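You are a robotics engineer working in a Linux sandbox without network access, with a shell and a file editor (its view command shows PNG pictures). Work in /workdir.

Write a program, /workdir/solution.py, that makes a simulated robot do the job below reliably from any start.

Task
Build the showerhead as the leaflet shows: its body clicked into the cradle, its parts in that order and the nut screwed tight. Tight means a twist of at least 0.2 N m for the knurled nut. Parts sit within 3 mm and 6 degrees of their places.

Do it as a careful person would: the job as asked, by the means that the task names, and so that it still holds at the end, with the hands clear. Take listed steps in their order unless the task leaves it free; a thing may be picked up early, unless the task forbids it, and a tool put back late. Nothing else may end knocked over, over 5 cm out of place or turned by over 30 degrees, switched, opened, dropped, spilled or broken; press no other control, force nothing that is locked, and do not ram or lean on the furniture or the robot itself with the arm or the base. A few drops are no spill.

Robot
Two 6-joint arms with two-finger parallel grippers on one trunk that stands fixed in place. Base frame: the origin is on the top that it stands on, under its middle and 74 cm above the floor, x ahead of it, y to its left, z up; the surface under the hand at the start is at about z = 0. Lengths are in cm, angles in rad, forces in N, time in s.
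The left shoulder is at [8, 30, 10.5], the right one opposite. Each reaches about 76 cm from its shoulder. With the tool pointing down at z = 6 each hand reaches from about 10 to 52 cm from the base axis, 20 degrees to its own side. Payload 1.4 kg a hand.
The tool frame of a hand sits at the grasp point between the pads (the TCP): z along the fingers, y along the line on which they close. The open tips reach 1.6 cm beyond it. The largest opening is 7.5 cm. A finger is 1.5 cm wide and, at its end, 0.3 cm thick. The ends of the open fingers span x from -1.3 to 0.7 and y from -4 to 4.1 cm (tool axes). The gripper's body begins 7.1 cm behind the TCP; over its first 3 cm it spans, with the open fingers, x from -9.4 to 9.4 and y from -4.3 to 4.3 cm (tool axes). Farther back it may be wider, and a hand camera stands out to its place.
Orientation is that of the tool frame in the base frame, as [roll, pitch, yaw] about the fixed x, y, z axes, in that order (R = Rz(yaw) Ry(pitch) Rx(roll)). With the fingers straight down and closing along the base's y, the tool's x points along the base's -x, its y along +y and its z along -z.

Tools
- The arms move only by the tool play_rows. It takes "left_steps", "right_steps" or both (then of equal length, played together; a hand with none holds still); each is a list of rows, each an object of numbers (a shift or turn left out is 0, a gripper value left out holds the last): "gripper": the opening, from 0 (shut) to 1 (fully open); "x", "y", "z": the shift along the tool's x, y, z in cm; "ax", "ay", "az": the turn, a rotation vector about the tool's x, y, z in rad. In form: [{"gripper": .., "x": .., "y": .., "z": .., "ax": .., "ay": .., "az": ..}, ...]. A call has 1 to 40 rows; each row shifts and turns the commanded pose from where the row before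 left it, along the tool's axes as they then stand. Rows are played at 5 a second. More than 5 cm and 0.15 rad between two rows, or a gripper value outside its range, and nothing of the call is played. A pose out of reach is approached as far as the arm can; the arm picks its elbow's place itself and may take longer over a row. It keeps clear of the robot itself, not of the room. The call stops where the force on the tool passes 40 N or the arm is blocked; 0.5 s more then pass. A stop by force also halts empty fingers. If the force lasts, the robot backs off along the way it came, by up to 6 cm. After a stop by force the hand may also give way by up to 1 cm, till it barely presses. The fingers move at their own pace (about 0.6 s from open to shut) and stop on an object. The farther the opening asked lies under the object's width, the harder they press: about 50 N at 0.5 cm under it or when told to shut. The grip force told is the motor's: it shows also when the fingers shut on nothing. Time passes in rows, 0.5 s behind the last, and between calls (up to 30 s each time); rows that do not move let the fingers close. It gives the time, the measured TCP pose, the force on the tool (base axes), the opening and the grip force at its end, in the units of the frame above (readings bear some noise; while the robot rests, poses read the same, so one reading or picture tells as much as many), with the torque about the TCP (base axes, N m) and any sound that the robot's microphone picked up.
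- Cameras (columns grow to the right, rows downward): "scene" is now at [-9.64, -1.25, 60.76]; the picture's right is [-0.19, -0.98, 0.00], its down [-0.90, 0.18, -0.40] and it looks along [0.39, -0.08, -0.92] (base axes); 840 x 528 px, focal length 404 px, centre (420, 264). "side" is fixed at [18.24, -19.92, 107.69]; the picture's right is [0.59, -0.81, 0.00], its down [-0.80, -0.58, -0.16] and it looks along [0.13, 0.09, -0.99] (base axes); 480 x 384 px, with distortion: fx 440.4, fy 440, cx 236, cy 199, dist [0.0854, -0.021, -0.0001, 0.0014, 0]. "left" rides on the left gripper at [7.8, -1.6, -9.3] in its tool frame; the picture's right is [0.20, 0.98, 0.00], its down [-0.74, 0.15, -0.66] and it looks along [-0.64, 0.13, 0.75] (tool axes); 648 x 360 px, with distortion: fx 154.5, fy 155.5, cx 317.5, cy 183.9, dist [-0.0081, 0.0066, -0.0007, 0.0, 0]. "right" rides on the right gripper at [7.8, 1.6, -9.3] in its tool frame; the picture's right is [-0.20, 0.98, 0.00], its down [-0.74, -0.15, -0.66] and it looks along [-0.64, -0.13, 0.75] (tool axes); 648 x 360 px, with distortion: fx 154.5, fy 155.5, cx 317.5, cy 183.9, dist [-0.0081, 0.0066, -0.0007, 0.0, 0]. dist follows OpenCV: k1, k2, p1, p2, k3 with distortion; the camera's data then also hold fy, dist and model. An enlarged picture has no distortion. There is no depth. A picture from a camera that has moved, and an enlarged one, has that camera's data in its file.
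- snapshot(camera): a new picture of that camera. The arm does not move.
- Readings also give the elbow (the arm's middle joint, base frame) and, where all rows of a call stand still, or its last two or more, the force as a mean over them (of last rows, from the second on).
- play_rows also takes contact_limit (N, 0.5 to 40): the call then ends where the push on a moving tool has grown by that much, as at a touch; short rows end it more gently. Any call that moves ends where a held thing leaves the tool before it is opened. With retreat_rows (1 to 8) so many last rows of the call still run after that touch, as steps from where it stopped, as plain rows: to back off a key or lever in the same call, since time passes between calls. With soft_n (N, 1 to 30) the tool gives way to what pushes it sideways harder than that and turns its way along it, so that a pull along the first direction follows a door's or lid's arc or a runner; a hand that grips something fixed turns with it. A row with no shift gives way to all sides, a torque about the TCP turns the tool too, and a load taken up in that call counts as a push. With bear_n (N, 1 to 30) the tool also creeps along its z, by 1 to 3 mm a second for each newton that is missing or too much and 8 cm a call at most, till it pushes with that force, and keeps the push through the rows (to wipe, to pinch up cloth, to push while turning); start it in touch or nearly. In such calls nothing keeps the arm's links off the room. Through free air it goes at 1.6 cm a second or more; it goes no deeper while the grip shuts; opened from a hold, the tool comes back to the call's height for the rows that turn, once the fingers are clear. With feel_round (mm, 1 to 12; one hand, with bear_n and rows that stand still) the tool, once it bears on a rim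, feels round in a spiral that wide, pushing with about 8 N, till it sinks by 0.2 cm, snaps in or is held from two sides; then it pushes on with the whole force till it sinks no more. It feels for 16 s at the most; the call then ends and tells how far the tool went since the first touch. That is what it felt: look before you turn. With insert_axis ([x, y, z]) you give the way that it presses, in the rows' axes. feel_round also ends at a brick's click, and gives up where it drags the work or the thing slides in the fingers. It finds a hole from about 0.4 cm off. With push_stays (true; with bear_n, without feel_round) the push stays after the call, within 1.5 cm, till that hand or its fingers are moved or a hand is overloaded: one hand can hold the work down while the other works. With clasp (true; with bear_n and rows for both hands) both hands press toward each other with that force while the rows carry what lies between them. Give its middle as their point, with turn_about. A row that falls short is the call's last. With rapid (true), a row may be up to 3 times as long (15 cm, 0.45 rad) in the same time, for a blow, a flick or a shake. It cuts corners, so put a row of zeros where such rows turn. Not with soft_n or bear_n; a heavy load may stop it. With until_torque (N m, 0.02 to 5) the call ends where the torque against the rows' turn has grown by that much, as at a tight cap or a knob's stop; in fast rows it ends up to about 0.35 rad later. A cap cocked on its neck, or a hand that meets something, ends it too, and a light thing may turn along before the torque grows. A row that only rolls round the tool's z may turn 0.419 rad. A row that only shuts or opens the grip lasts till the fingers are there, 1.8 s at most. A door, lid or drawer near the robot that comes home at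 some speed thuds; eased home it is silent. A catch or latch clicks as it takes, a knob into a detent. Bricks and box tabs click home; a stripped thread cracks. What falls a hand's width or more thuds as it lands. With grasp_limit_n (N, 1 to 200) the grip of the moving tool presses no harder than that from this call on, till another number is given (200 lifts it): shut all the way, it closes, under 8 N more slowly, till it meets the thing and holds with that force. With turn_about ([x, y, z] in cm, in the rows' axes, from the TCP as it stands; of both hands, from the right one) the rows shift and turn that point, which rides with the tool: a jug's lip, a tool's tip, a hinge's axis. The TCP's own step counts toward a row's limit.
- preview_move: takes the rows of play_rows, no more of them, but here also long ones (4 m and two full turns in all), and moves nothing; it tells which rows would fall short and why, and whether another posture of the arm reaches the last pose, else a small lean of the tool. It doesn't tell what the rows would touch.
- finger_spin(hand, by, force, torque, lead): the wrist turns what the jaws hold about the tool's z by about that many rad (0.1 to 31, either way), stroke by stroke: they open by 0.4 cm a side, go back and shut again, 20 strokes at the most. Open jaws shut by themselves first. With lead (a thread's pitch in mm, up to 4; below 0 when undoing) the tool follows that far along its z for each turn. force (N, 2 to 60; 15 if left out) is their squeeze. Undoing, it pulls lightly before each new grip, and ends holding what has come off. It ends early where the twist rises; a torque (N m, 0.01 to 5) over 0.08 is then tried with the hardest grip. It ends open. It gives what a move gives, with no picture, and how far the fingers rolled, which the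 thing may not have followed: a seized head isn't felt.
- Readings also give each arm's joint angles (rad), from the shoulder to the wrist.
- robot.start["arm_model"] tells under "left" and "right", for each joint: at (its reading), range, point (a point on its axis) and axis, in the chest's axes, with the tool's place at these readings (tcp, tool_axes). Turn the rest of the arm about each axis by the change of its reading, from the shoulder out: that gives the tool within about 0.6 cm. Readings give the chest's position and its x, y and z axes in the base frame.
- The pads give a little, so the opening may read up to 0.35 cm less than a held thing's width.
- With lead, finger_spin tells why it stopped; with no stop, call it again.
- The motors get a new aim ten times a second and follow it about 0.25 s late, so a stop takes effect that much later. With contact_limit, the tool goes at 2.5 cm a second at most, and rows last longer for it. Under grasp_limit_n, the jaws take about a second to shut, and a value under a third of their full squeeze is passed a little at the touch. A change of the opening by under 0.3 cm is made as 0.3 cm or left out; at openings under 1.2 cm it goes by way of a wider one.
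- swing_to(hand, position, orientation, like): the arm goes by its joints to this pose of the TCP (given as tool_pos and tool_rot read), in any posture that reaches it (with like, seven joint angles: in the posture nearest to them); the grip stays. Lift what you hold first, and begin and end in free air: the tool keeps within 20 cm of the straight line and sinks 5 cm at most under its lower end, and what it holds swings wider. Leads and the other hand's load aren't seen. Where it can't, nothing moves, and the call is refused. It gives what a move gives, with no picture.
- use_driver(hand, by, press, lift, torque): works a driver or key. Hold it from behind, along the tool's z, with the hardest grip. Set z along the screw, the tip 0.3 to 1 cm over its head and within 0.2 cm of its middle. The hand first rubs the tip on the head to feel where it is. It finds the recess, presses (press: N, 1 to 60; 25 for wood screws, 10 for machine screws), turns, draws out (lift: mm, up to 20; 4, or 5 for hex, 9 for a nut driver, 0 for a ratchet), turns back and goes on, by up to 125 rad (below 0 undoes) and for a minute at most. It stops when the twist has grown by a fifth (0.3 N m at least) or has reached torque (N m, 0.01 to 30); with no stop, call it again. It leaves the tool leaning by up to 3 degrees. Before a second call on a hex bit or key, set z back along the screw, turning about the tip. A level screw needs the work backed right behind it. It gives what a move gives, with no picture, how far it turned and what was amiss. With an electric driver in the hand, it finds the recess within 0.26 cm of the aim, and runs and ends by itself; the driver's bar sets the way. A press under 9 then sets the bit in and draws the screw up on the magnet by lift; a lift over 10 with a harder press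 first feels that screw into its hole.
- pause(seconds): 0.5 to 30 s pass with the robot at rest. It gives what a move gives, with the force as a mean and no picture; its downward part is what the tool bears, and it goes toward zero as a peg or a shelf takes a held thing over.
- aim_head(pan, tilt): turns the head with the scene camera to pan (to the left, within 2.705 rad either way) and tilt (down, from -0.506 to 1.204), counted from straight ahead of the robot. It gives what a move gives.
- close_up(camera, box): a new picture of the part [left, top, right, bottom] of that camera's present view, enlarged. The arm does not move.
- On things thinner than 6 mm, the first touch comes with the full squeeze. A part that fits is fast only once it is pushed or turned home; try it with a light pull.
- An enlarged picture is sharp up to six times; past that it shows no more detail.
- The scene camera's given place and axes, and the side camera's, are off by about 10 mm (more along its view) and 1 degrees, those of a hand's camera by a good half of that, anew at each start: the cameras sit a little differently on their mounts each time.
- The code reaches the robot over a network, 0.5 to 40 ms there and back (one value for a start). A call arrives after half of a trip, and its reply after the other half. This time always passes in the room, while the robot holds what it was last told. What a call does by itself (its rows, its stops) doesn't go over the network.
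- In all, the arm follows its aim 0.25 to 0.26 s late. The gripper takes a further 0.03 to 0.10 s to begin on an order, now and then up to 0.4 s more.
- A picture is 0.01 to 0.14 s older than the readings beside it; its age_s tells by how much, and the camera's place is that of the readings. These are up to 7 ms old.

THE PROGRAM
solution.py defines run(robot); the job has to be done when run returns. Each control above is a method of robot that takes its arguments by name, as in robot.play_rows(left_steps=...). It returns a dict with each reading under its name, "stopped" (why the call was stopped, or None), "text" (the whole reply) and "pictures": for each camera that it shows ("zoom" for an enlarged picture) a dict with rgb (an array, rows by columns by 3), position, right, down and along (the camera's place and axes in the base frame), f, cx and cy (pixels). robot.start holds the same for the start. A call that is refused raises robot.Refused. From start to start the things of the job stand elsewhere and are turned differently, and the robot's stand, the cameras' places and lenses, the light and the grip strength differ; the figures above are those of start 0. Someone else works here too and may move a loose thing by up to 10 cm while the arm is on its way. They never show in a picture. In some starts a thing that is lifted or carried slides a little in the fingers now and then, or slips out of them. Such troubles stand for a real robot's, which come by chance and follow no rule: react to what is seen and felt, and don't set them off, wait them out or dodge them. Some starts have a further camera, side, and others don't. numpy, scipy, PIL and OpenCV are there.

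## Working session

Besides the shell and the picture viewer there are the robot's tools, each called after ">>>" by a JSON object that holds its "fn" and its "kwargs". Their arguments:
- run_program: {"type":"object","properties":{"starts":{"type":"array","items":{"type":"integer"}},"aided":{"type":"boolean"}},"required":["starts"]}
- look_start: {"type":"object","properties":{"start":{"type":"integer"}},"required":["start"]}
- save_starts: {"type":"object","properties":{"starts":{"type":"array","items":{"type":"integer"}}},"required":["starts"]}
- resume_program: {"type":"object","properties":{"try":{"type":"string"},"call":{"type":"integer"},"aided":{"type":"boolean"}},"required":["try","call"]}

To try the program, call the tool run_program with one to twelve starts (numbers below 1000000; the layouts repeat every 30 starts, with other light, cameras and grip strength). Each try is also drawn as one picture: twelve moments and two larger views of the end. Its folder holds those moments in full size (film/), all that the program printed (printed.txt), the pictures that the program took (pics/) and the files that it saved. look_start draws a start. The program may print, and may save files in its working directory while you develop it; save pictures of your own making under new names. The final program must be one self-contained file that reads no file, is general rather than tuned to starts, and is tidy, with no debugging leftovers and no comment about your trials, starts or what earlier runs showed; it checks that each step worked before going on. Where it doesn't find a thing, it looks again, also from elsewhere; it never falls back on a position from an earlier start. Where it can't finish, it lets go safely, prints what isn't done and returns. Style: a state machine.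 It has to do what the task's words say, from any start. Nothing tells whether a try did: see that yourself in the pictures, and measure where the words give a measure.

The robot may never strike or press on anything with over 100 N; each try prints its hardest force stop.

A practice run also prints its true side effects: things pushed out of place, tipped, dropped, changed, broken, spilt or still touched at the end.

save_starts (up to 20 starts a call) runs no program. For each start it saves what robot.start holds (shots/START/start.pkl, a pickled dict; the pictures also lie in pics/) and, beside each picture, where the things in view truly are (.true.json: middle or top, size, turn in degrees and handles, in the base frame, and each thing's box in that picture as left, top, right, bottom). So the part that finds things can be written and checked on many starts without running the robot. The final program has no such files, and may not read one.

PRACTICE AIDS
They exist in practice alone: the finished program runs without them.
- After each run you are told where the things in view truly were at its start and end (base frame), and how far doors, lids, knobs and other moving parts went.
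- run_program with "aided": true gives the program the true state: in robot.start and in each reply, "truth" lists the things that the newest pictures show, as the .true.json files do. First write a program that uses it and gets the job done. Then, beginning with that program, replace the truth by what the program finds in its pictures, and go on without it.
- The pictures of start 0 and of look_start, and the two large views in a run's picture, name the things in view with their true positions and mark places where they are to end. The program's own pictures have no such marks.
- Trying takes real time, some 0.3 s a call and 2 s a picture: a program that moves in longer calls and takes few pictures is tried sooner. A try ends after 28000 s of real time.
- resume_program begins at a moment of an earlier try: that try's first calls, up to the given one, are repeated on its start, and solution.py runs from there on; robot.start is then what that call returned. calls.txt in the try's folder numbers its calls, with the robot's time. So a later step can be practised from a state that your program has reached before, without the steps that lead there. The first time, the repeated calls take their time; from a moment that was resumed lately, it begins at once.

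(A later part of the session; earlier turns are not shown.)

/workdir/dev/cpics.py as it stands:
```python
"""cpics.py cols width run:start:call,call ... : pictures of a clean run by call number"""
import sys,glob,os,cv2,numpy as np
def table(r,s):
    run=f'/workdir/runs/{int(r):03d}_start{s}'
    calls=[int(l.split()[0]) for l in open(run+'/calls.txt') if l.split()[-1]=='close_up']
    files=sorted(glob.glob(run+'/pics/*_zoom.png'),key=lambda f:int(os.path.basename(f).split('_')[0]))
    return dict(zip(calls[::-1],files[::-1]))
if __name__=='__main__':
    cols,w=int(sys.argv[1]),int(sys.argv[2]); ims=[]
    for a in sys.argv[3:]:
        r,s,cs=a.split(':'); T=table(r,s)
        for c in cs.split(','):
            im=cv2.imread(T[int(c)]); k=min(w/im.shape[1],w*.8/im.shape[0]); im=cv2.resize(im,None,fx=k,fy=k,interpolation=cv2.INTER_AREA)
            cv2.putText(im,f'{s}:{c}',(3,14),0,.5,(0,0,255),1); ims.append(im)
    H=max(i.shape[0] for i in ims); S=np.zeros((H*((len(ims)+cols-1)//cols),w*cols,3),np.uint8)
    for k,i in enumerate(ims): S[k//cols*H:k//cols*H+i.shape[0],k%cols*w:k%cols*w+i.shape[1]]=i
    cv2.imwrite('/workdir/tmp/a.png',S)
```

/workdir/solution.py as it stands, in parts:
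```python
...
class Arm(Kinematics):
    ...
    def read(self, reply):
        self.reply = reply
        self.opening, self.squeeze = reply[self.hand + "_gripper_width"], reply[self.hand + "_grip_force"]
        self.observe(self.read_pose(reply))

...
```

>>> {"fn": "run_program", "kwargs": {"starts": [226,233,235,237,238,239,244,254,266,253,259,264]}}

```text
start 226: the program ran to its end; ended at 1149 s after 983 calls; force stops 0; side effects: none; picture: runs/058_start226/film.png
truly, at the start (base frame, cm): mesh strainer middle [33.2, 8.1, 0.4], turned 131.0 degrees; pleated filter middle [1.9, -17.4, 0.5], turned 16.0 degrees; bead cartridge middle [31.6, -28.8, 0.5], turned 132.0 degrees; spray rotor middle [17.3, -19.2, 0.4], turned -67.0 degrees; spindle seal middle [22.3, 15.4, 0.4], turned 29.0 degrees; spray plate middle [46.9, -3.7, 0.8], turned -6.0 degrees; showerhead body middle [57.0, -37.4, 3.5], turned 44.0 degrees; knurled nut middle [29.2, 1.3, 0.7], turned -174.0 degrees; showerhead leaflet middle [56.3, 13.0, 13.3], turned -46.0 degrees
truly, at the end (base frame, cm): mesh strainer middle [37.5, -14.8, 2.3], turned 97.0 degrees; pleated filter middle [37.4, -14.9, 3.2], turned 148.0 degrees; bead cartridge middle [37.5, -14.8, 4.2], turned 156.0 degrees; spindle seal middle [37.4, -14.9, 5.9], turned -17.0 degrees; spray plate middle [37.4, -14.9, 6.5], turned -17.0 degrees; showerhead body middle [42.9, -20.2, 4.7], turned -45.0 degrees; knurled nut middle [37.5, -14.8, 8.0], turned -177.0 degrees; showerhead leaflet middle [56.3, 13.0, 13.3], turned -46.0 degrees
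filter, thread: the right arm fell short
the showerhead is built

start 233: the program ran to its end; ended at 1159 s after 981 calls; force stops 0; side effects: none; picture: runs/058_start233/film.png
truly, at the start (base frame, cm): mesh strainer middle [48.2, 23.1, 0.4], turned -75.0 degrees; pleated filter middle [17.9, -15.2, 0.5], turned 98.0 degrees; bead cartridge middle [28.9, 19.2, 0.5], turned 4.0 degrees; spray rotor middle [22.4, 29.8, 0.4], turned 132.0 degrees; spindle seal middle [25.6, 11.8, 0.4], turned -157.0 degrees; spray plate middle [47.8, -5.5, 0.8], turned 95.0 degrees; showerhead body middle [31.0, -38.9, 3.5], turned 130.0 degrees; knurled nut middle [36.8, 21.4, 0.7], turned -65.0 degrees; showerhead leaflet middle [64.2, -2.6, 13.3], turned -89.0 degrees
truly, at the end (base frame, cm): mesh strainer middle [31.0, -2.0, 2.3], turned -108.0 degrees; pleated filter middle [31.0, -2.0, 3.2], turned 132.0 degrees; bead cartridge middle [31.0, -2.0, 4.2], turned -19.0 degrees; spray rotor middle [31.0, -2.0, 5.1], turned -3.0 degrees; spindle seal middle [31.0, -2.0, 5.9], turned 169.0 degrees; spray plate middle [31.0, -1.9, 6.5], turned 107.0 degrees; showerhead body middle [31.0, -9.6, 4.7], turned -90.0 degrees; knurled nut middle [31.0, -2.0, 8.0], turned -68.0 degrees
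the showerhead is built

start 235: the program ran to its end; ended at 1140 s after 981 calls; force stops 0; side effects: none; picture: runs/058_start235/film.png
truly, at the start (base frame, cm): mesh strainer middle [45.3, 22.5, 0.4], turned 105.0 degrees; pleated filter middle [17.6, 25.1, 0.5], turned 171.0 degrees; bead cartridge middle [25.6, 15.6, 0.5], turned 150.0 degrees; spray rotor middle [13.6, -1.8, 0.4], turned -123.0 degrees; spindle seal middle [40.3, -14.7, 0.4], turned 28.0 degrees; spray plate middle [40.4, 0.4, 0.8], turned -16.0 degrees; showerhead body middle [37.2, -38.7, 3.5], turned -66.0 degrees; knurled nut middle [27.8, 7.6, 0.7], turned -41.0 degrees; showerhead leaflet middle [60.8, -10.3, 13.3], turned -81.0 degrees
truly, at the end (base frame, cm): mesh strainer middle [26.0, -1.9, 2.3], turned 60.0 degrees; pleated filter middle [26.0, -2.0, 3.3], turned 93.0 degrees; bead cartridge middle [26.0, -1.9, 4.3], turned 127.0 degrees; spray rotor middle [26.1, -2.0, 5.2], turned -145.0 degrees; spindle seal middle [26.0, -2.0, 6.0], turned 77.0 degrees; spray plate middle [26.0, -2.0, 6.5], turned -5.0 degrees; showerhead body middle [26.0, -9.6, 4.7], turned -90.0 degrees; knurled nut middle [26.0, -2.0, 8.0], turned 11.0 degrees
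the showerhead is built

start 237: the program ran to its end; ended at 1076 s after 944 calls; force stops 0; side effects: none; picture: runs/058_start237/film.png
truly, at the start (base frame, cm): mesh strainer middle [30.0, 13.4, 0.4], turned 36.0 degrees; pleated filter middle [12.4, 0.9, 0.5], turned -102.0 degrees; bead cartridge middle [41.6, -0.8, 0.5], turned 37.0 degrees; spray rotor middle [42.9, 13.0, 0.4], turned -102.0 degrees; spindle seal middle [16.6, 13.4, 0.4], turned -159.0 degrees; spray plate middle [13.4, -10.9, 0.8], turned 41.0 degrees; showerhead body middle [27.1, -40.0, 3.5], turned -170.0 degrees; knurled nut middle [48.1, -20.6, 0.7], turned -146.0 degrees; showerhead leaflet middle [64.7, -0.6, 13.3], turned -89.0 degrees
truly, at the end (base frame, cm): mesh strainer middle [31.0, -7.0, 2.3], turned 13.0 degrees; pleated filter middle [31.0, -7.0, 3.2], turned -161.0 degrees; bead cartridge middle [31.0, -7.0, 4.2], turned 60.0 degrees; spray rotor middle [31.1, -7.0, 5.1], turned -92.0 degrees; spindle seal middle [31.0, -7.1, 5.9], turned 167.0 degrees; spray plate middle [31.0, -7.0, 6.5], turned 41.0 degrees; showerhead body middle [31.0, -14.6, 4.7], turned -90.0 degrees; knurled nut middle [31.0, -7.0, 8.0], turned -92.0 degrees
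the showerhead is built

start 238: the program ran to its end; ended at 1154 s after 974 calls; force stops 0; side effects: none; picture: runs/058_start238/film.png
truly, at the start (base frame, cm): mesh strainer middle [10.5, -4.1, 0.4], turned 58.0 degrees; pleated filter middle [43.2, -11.1, 0.5], turned 43.0 degrees; bead cartridge middle [32.4, 18.0, 0.5], turned -33.0 degrees; spray rotor middle [20.3, -10.2, 0.4], turned -49.0 degrees; spindle seal middle [3.6, 14.3, 0.4], turned 59.0 degrees; spray plate middle [44.0, 28.0, 0.8], turned -29.0 degrees; showerhead body middle [44.7, -37.3, 3.5], turned -100.0 degrees; knurled nut middle [21.3, -27.9, 0.7], turned 169.0 degrees; showerhead leaflet middle [66.6, 3.5, 13.3], turned -86.0 degrees
truly, at the end (base frame, cm): mesh strainer middle [30.9, -2.0, 2.3], turned -100.0 degrees; pleated filter middle [31.0, -2.0, 3.2], turned 65.0 degrees; bead cartridge middle [31.0, -2.0, 4.2], turned -65.0 degrees; spray rotor middle [30.9, -2.0, 5.1], turned -37.0 degrees; spindle seal middle [31.0, -2.0, 5.9], turned -42.0 degrees; spray plate middle [31.0, -2.0, 6.5], turned -85.0 degrees; showerhead body middle [31.0, -9.6, 4.7], turned -90.0 degrees; knurled nut middle [31.0, -2.0, 8.0], turned -58.0 degrees
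the showerhead is built

start 239: the program ran to its end; ended at 1135 s after 940 calls; force stops 0; side effects: none; picture: runs/058_start239/film.png
truly, at the start (base frame, cm): mesh strainer middle [32.1, 21.5, 0.4], turned 109.0 degrees; pleated filter middle [12.9, -0.4, 0.5], turned -180.0 degrees; bead cartridge middle [13.4, -12.3, 0.5], turned 111.0 degrees; spray rotor middle [19.6, 16.5, 0.4], turned 145.0 degrees; spindle seal middle [44.1, 11.4, 0.4], turned -131.0 degrees; spray plate middle [41.7, -2.2, 0.8], turned -31.0 degrees; showerhead body middle [33.3, -47.1, 3.5], turned -28.0 degrees; knurled nut middle [18.9, -29.7, 0.7], turned -77.0 degrees; showerhead leaflet middle [60.6, -2.9, 13.3], turned -90.0 degrees
truly, at the end (base frame, cm): mesh strainer middle [26.0, -7.0, 2.3], turned 64.0 degrees; pleated filter middle [26.0, -7.0, 3.2], turned 169.0 degrees; bead cartridge middle [26.1, -7.0, 4.2], turned 31.0 degrees; spray rotor middle [26.1, -7.0, 5.1], turned 119.0 degrees; spindle seal middle [26.0, -7.0, 5.9], turned -163.0 degrees; spray plate middle [26.0, -7.1, 6.5], turned -20.0 degrees; showerhead body middle [26.0, -14.6, 4.7], turned -90.0 degrees; knurled nut middle [26.0, -7.0, 8.0], turned -32.0 degrees
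the showerhead is built

start 244: the program ran to its end; ended at 1097 s after 933 calls; force stops 0; side effects: none; picture: runs/058_start244/film.png
truly, at the start (base frame, cm): mesh strainer middle [12.0, 13.4, 0.4], turned 139.0 degrees; pleated filter middle [16.9, -17.1, 0.5], turned 73.0 degrees; bead cartridge middle [26.1, 5.0, 0.5], turned -160.0 degrees; spray rotor middle [44.2, -8.9, 0.4], turned 15.0 degrees; spindle seal middle [47.6, -28.3, 0.4], turned -81.0 degrees; spray plate middle [45.0, -20.6, 0.8], turned -1.0 degrees; showerhead body middle [34.4, -50.6, 3.5], turned 112.0 degrees; knurled nut middle [34.9, 7.7, 0.7], turned -113.0 degrees; showerhead leaflet middle [65.1, -16.9, 13.3], turned -91.0 degrees
truly, at the end (base frame, cm): mesh strainer middle [31.0, -12.0, 2.3], turned 139.0 degrees; pleated filter middle [30.9, -12.0, 3.2], turned 109.0 degrees; bead cartridge middle [31.0, -11.9, 4.2], turned 177.0 degrees; spray rotor middle [31.0, -12.0, 5.1], turned 15.0 degrees; spray plate middle [31.0, -12.0, 6.5], turned 21.0 degrees; showerhead body middle [31.0, -19.6, 4.7], turned -90.0 degrees; knurled nut middle [31.0, -12.0, 8.0], turned -112.0 degrees
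the showerhead is built

start 254: the program ran to its end; ended at 1112 s after 970 calls; force stops 0; side effects: none; picture: runs/058_start254/film.png
truly, at the start (base frame, cm): mesh strainer middle [9.4, 7.4, 0.4], turned 166.0 degrees; pleated filter middle [9.2, -7.2, 0.5], turned -59.0 degrees; bead cartridge middle [19.8, 16.5, 0.5], turned -141.0 degrees; spray rotor middle [18.3, -28.3, 0.4], turned -38.0 degrees; spindle seal middle [50.6, -22.2, 0.4], turned -148.0 degrees; spray plate middle [50.7, -36.3, 0.8], turned 177.0 degrees; showerhead body middle [26.2, -44.3, 3.5], turned 170.0 degrees; knurled nut middle [42.7, -9.2, 0.7], turned 73.0 degrees; showerhead leaflet middle [65.0, -8.4, 13.3], turned -91.0 degrees
truly, at the end (base frame, cm): mesh strainer middle [31.0, -12.0, 2.3], turned -161.0 degrees; pleated filter middle [31.0, -12.0, 3.2], turned -24.0 degrees; bead cartridge middle [30.9, -12.0, 4.2], turned -175.0 degrees; spray rotor middle [31.0, -11.9, 5.1], turned 19.0 degrees; spindle seal middle [30.9, -12.0, 5.9], turned -122.0 degrees; spray plate middle [31.0, -12.0, 6.5], turned -137.0 degrees; showerhead body middle [31.0, -19.6, 4.7], turned -90.0 degrees; knurled nut middle [31.0, -12.0, 8.0], turned 83.0 degrees
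the showerhead is built

start 266: the program ran to its end; ended at 1258 s after 1098 calls; force stops 0; side effects: none; picture: runs/058_start266/film.png
truly, at the start (base frame, cm): mesh strainer middle [22.6, -25.0, 0.4], turned -113.0 degrees; pleated filter middle [53.6, -26.4, 0.5], turned -72.0 degrees; bead cartridge middle [13.0, -2.4, 0.5], turned 3.0 degrees; spray rotor middle [23.2, -5.0, 0.4], turned -40.0 degrees; spindle seal middle [40.4, 11.6, 0.4], turned 96.0 degrees; spray plate middle [52.4, 6.0, 0.8], turned -141.0 degrees; showerhead body middle [75.2, -3.9, 3.5], turned 119.0 degrees; knurled nut middle [39.5, -23.2, 0.7], turned 135.0 degrees; showerhead leaflet middle [55.9, 24.6, 13.3], turned -1.0 degrees
truly, at the end (base frame, cm): mesh strainer middle [41.9, -9.0, 2.3], turned -45.0 degrees; pleated filter middle [41.9, -9.0, 3.2], turned -38.0 degrees; bead cartridge middle [41.9, -9.0, 4.2], turned -36.0 degrees; spray rotor middle [41.9, -9.0, 5.1], turned -62.0 degrees; spindle seal middle [42.0, -9.0, 5.9], turned 77.0 degrees; spray plate middle [41.9, -9.0, 6.5], turned -140.0 degrees; showerhead body middle [49.6, -9.0, 4.7], turned 0.0 degrees; knurled nut middle [42.0, -9.0, 8.0], turned 171.0 degrees; showerhead leaflet middle [55.9, 24.6, 13.3], turned -1.0 degrees
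the showerhead is built

start 253: the program ran to its end; ended at 1221 s after 1063 calls; force stops 0; side effects: none; picture: runs/058_start253/film.png
truly, at the start (base frame, cm): mesh strainer middle [18.4, -10.4, 0.4], turned 3.0 degrees; pleated filter middle [34.6, -30.0, 0.5], turned 70.0 degrees; bead cartridge middle [17.0, 13.3, 0.5], turned 168.0 degrees; spray rotor middle [51.2, -22.8, 0.4], turned 162.0 degrees; spindle seal middle [25.4, -11.1, 0.4], turned 158.0 degrees; spray plate middle [36.0, 1.8, 0.8], turned 168.0 degrees; showerhead body middle [78.7, -23.8, 3.5], turned -88.0 degrees; knurled nut middle [53.9, 2.7, 0.7], turned 42.0 degrees; showerhead leaflet middle [58.4, 28.0, 13.3], turned 1.0 degrees
truly, at the end (base frame, cm): mesh strainer middle [42.0, -8.9, 2.3], turned -8.0 degrees; bead cartridge middle [42.0, -9.0, 4.2], turned 123.0 degrees; spray rotor middle [42.0, -9.0, 5.1], turned 153.0 degrees; spindle seal middle [42.0, -9.0, 5.9], turned 149.0 degrees; spray plate middle [41.9, -9.0, 6.5], turned 168.0 degrees; showerhead body middle [49.6, -9.0, 4.7], turned 0.0 degrees; knurled nut middle [42.0, -9.0, 8.0], turned 57.0 degrees; showerhead leaflet middle [58.4, 28.0, 13.3], turned 1.0 degrees
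the showerhead is built

start 259: the program ran to its end; ended at 1242 s after 1023 calls; force stops 0; side effects: none; picture: runs/058_start259/film.png
truly, at the start (base frame, cm): mesh strainer middle [41.3, 27.2, 0.4], turned 81.0 degrees; pleated filter middle [19.1, 9.3, 0.5], turned 61.0 degrees; bead cartridge middle [4.2, 12.0, 0.5], turned 70.0 degrees; spray rotor middle [25.2, 27.7, 0.4], turned -137.0 degrees; spindle seal middle [21.2, 1.0, 0.4], turned -128.0 degrees; spray plate middle [43.4, -11.6, 0.8], turned -98.0 degrees; showerhead body middle [35.4, -37.8, 3.5], turned 174.0 degrees; knurled nut middle [45.8, 6.6, 0.7], turned 65.0 degrees; showerhead leaflet middle [64.4, 2.9, 13.3], turned -101.0 degrees
truly, at the end (base frame, cm): mesh strainer middle [31.0, -2.0, 2.3], turned 48.0 degrees; pleated filter middle [31.0, -2.0, 3.2], turned 39.0 degrees; bead cartridge middle [30.9, -2.0, 4.2], turned -99.0 degrees; spray rotor middle [31.1, -2.0, 5.1], turned 133.0 degrees; spray plate middle [31.0, -2.0, 6.5], turned -76.0 degrees; showerhead body middle [31.0, -9.6, 4.7], turned -90.0 degrees; knurled nut middle [31.0, -2.0, 8.0], turned 65.0 degrees
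cartridge, pick: the right arm fell short
the showerhead is built

start 264: the program ran to its end; ended at 1227 s after 1053 calls; force stops 0; side effects: none; picture: runs/058_start264/film.png
truly, at the start (base frame, cm): mesh strainer middle [25.5, 11.9, 0.4], turned -96.0 degrees; pleated filter middle [29.0, -23.4, 0.5], turned -85.0 degrees; bead cartridge middle [15.2, 3.4, 0.5], turned -147.0 degrees; spray rotor middle [8.5, -9.1, 0.4], turned -91.0 degrees; spindle seal middle [22.8, -16.8, 0.4], turned -98.0 degrees; spray plate middle [46.5, -6.2, 0.8], turned -142.0 degrees; showerhead body middle [67.9, -42.4, 3.5], turned -12.0 degrees; knurled nut middle [52.2, -16.4, 0.7], turned 49.0 degrees; showerhead leaflet middle [58.7, 8.3, 13.3], turned -46.0 degrees
truly, at the end (base frame, cm): mesh strainer middle [37.5, -14.8, 2.3], turned -141.0 degrees; pleated filter middle [37.4, -14.9, 3.2], turned -92.0 degrees; bead cartridge middle [37.5, -14.8, 4.2], turned 157.0 degrees; spray rotor middle [37.5, -14.8, 5.1], turned -134.0 degrees; spindle seal middle [37.5, -14.9, 5.9], turned -154.0 degrees; spray plate middle [37.5, -14.9, 6.5], turned -141.0 degrees; showerhead body middle [42.9, -20.2, 4.7], turned -45.0 degrees; knurled nut middle [37.5, -14.8, 8.0], turned 26.0 degrees; showerhead leaflet middle [58.7, 8.3, 13.3], turned -46.0 degrees
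plate, pick: stopped in row 6 (right hand): the held thing left the tool; the commanded pose is now the measured one
plate, thread: stopped in row 6 (right hand): the held thing left the tool; the commanded pose is now the measured one
the showerhead is built
```

```bash
cd /workdir; md5sum solution.py runs/058_start264/solution.py; cat > dev/lastseal.py <<'E'
"""the seal check pictures of a clean run: hand close-ups that follow a press and precede a head look"""
import sys,glob,cv2,numpy as np
sys.path.insert(0,'/workdir/dev')
from cpics import table
out=[]
for s in sys.argv[2:]:
    L=[l.split() for l in open(f'/workdir/runs/{int(sys.argv[1]):03d}_start{s}/calls.txt')]
    T=table(sys.argv[1],s)
    c=[int(L[i][0]) for i in range(4,len(L)-1) if L[i][-1]=='close_up' and L[i+1][-1]=='aim_head' and all(L[i-k][-1]=='play_rows' for k in (1,2,3,4)) and int(L[i][0])>450]
    print(s,c,file=sys.stderr); out.append(f'{sys.argv[1]}:{s}:{c[-1]}')
print(' '.join(out))
E
python dev/cpics.py 4 330 $(python dev/lastseal.py 58 226 233 235 237 238 239 244 254 266 253 259 264); awk '$1>=690 && $1<=880' runs/058_start264/calls.txt | grep -v "play_rows\|preview" | awk '{printf "%s@%s:%s ",$1,$2,substr($4,1,5)}' | fold -w 200
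```

```text
c37089fbfd8aedf954ee831d330cdfb7  solution.py
c37089fbfd8aedf954ee831d330cdfb7  runs/058_start264/solution.py
690@720.6:swing 691@720.6:close 693@723.0:close 696@727.6:swing 699@730.6:swing 702@737.3:swing 703@738.3:aim_h 704@738.4:close 705@738.4:close 706@738.4:close 708@740.7:swing 714@747.3:swing 715@747.
3:close 718@750.0:close 723@755.2:close 725@758.4:pause 726@759.1:swing 727@759.2:close 729@761.6:close 733@766.3:swing 734@766.3:close 735@766.4:close 741@772.5:close 742@772.6:close 746@776.0:close 
747@776.1:close 749@778.4:close 753@783.3:swing 756@787.5:swing 759@789.2:swing 760@789.2:close 774@806.9:aim_h 775@806.9:close 776@807.0:close 778@808.9:swing 784@812.0:swing 785@812.0:close 791@818.
1:close 793@819.6:close 795@821.8:pause 796@822.6:swing 797@822.6:close 799@824.9:close 803@829.5:swing 804@829.5:close 805@829.5:close 809@833.3:close 810@833.4:close 819@842.4:close 820@842.5:close 
849@895.8:swing 852@899.2:swing 856@906.1:swing 857@906.1:close 862@912.0:pause 863@912.8:swing 869@923.9:swing 873@932.9:pause 874@933.6:swing 880@944.6:swing 226 [673]
233 [632]
235 [668]
237 [626]
238 [642]
239 [628]
244 [614]
254 [654]
266 [717]
253 [674]
259 [682]
264 [622]
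```

View /workdir/tmp/a.png

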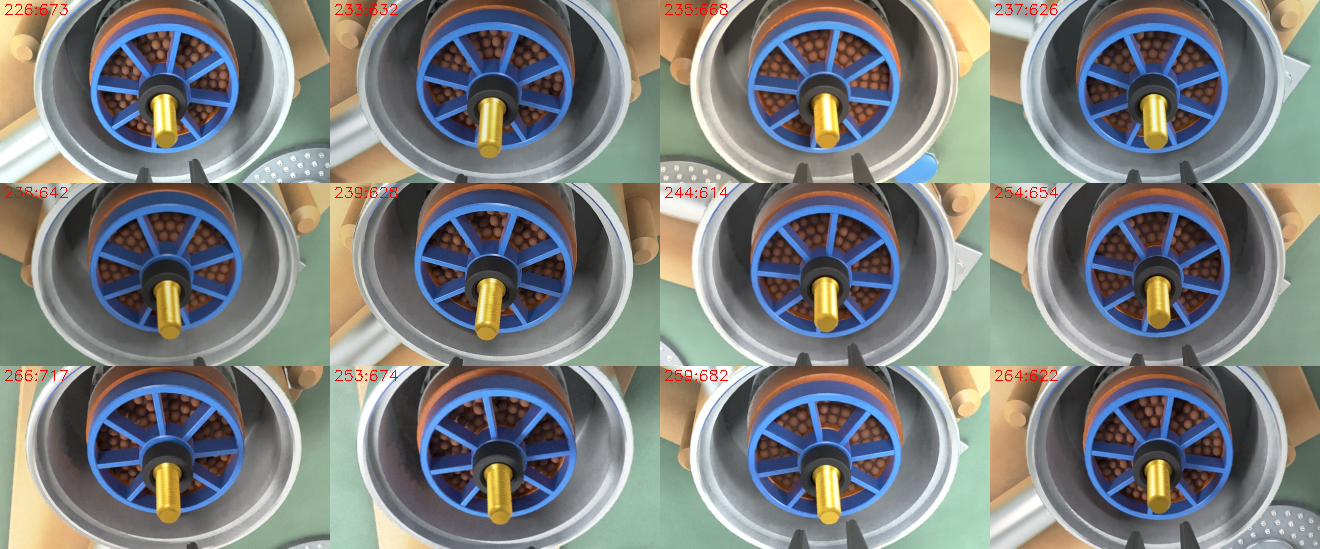

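View /workdir/runs/058_start264/film.png

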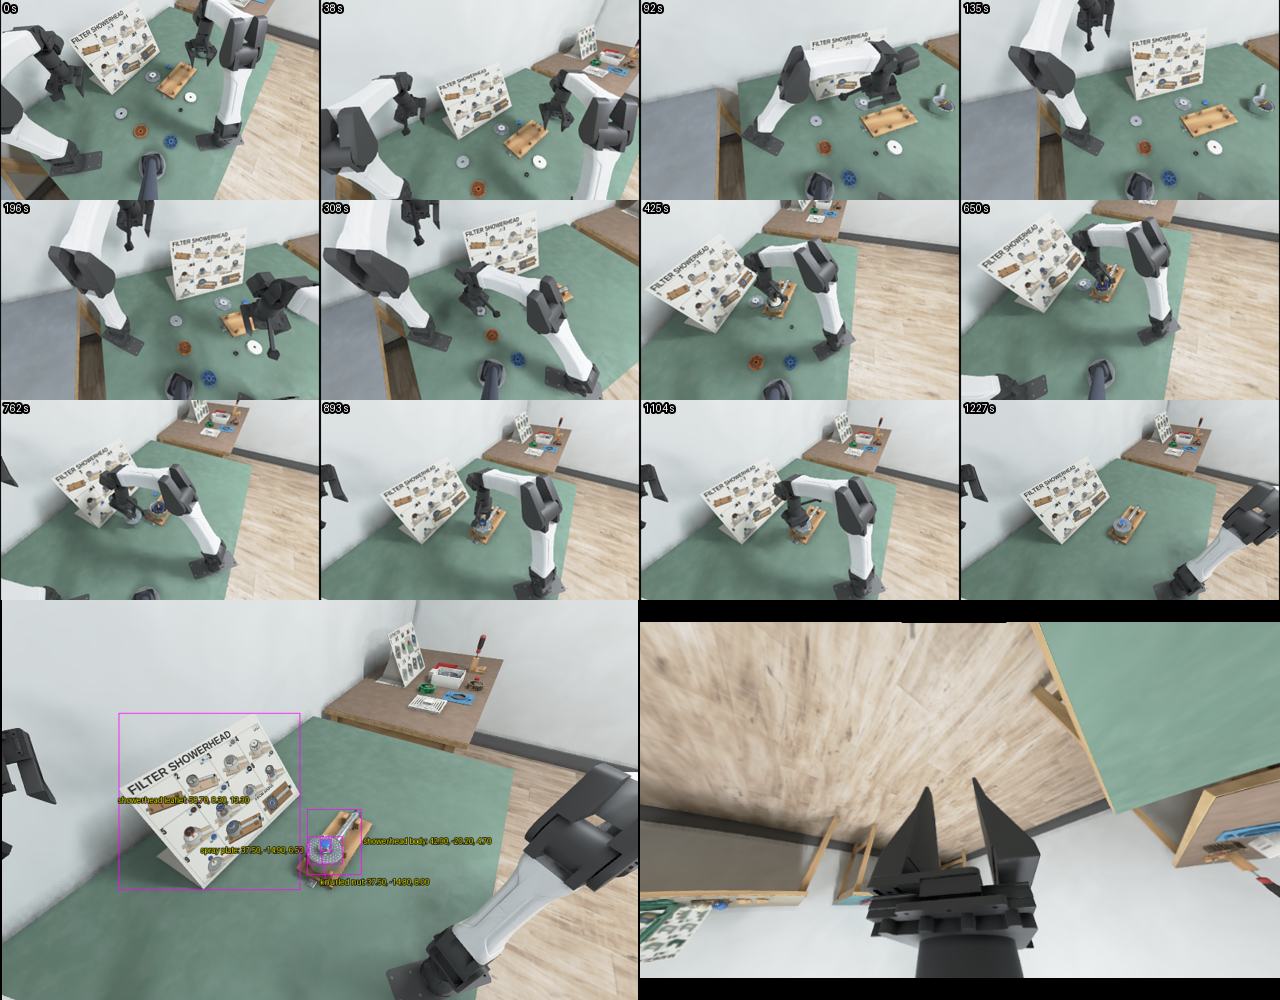

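```bash
cd /workdir && md5sum solution.py tmp/solution_058.py && python -c "import ast;ast.parse(open('solution.py').read());print('parses')" && grep -nE "open\(|pickle|truth|imwrite|np\.save|np\.load" solution.py | head
```

```text
c37089fbfd8aedf954ee831d330cdfb7  solution.py
c37089fbfd8aedf954ee831d330cdfb7  tmp/solution_058.py
parses
```

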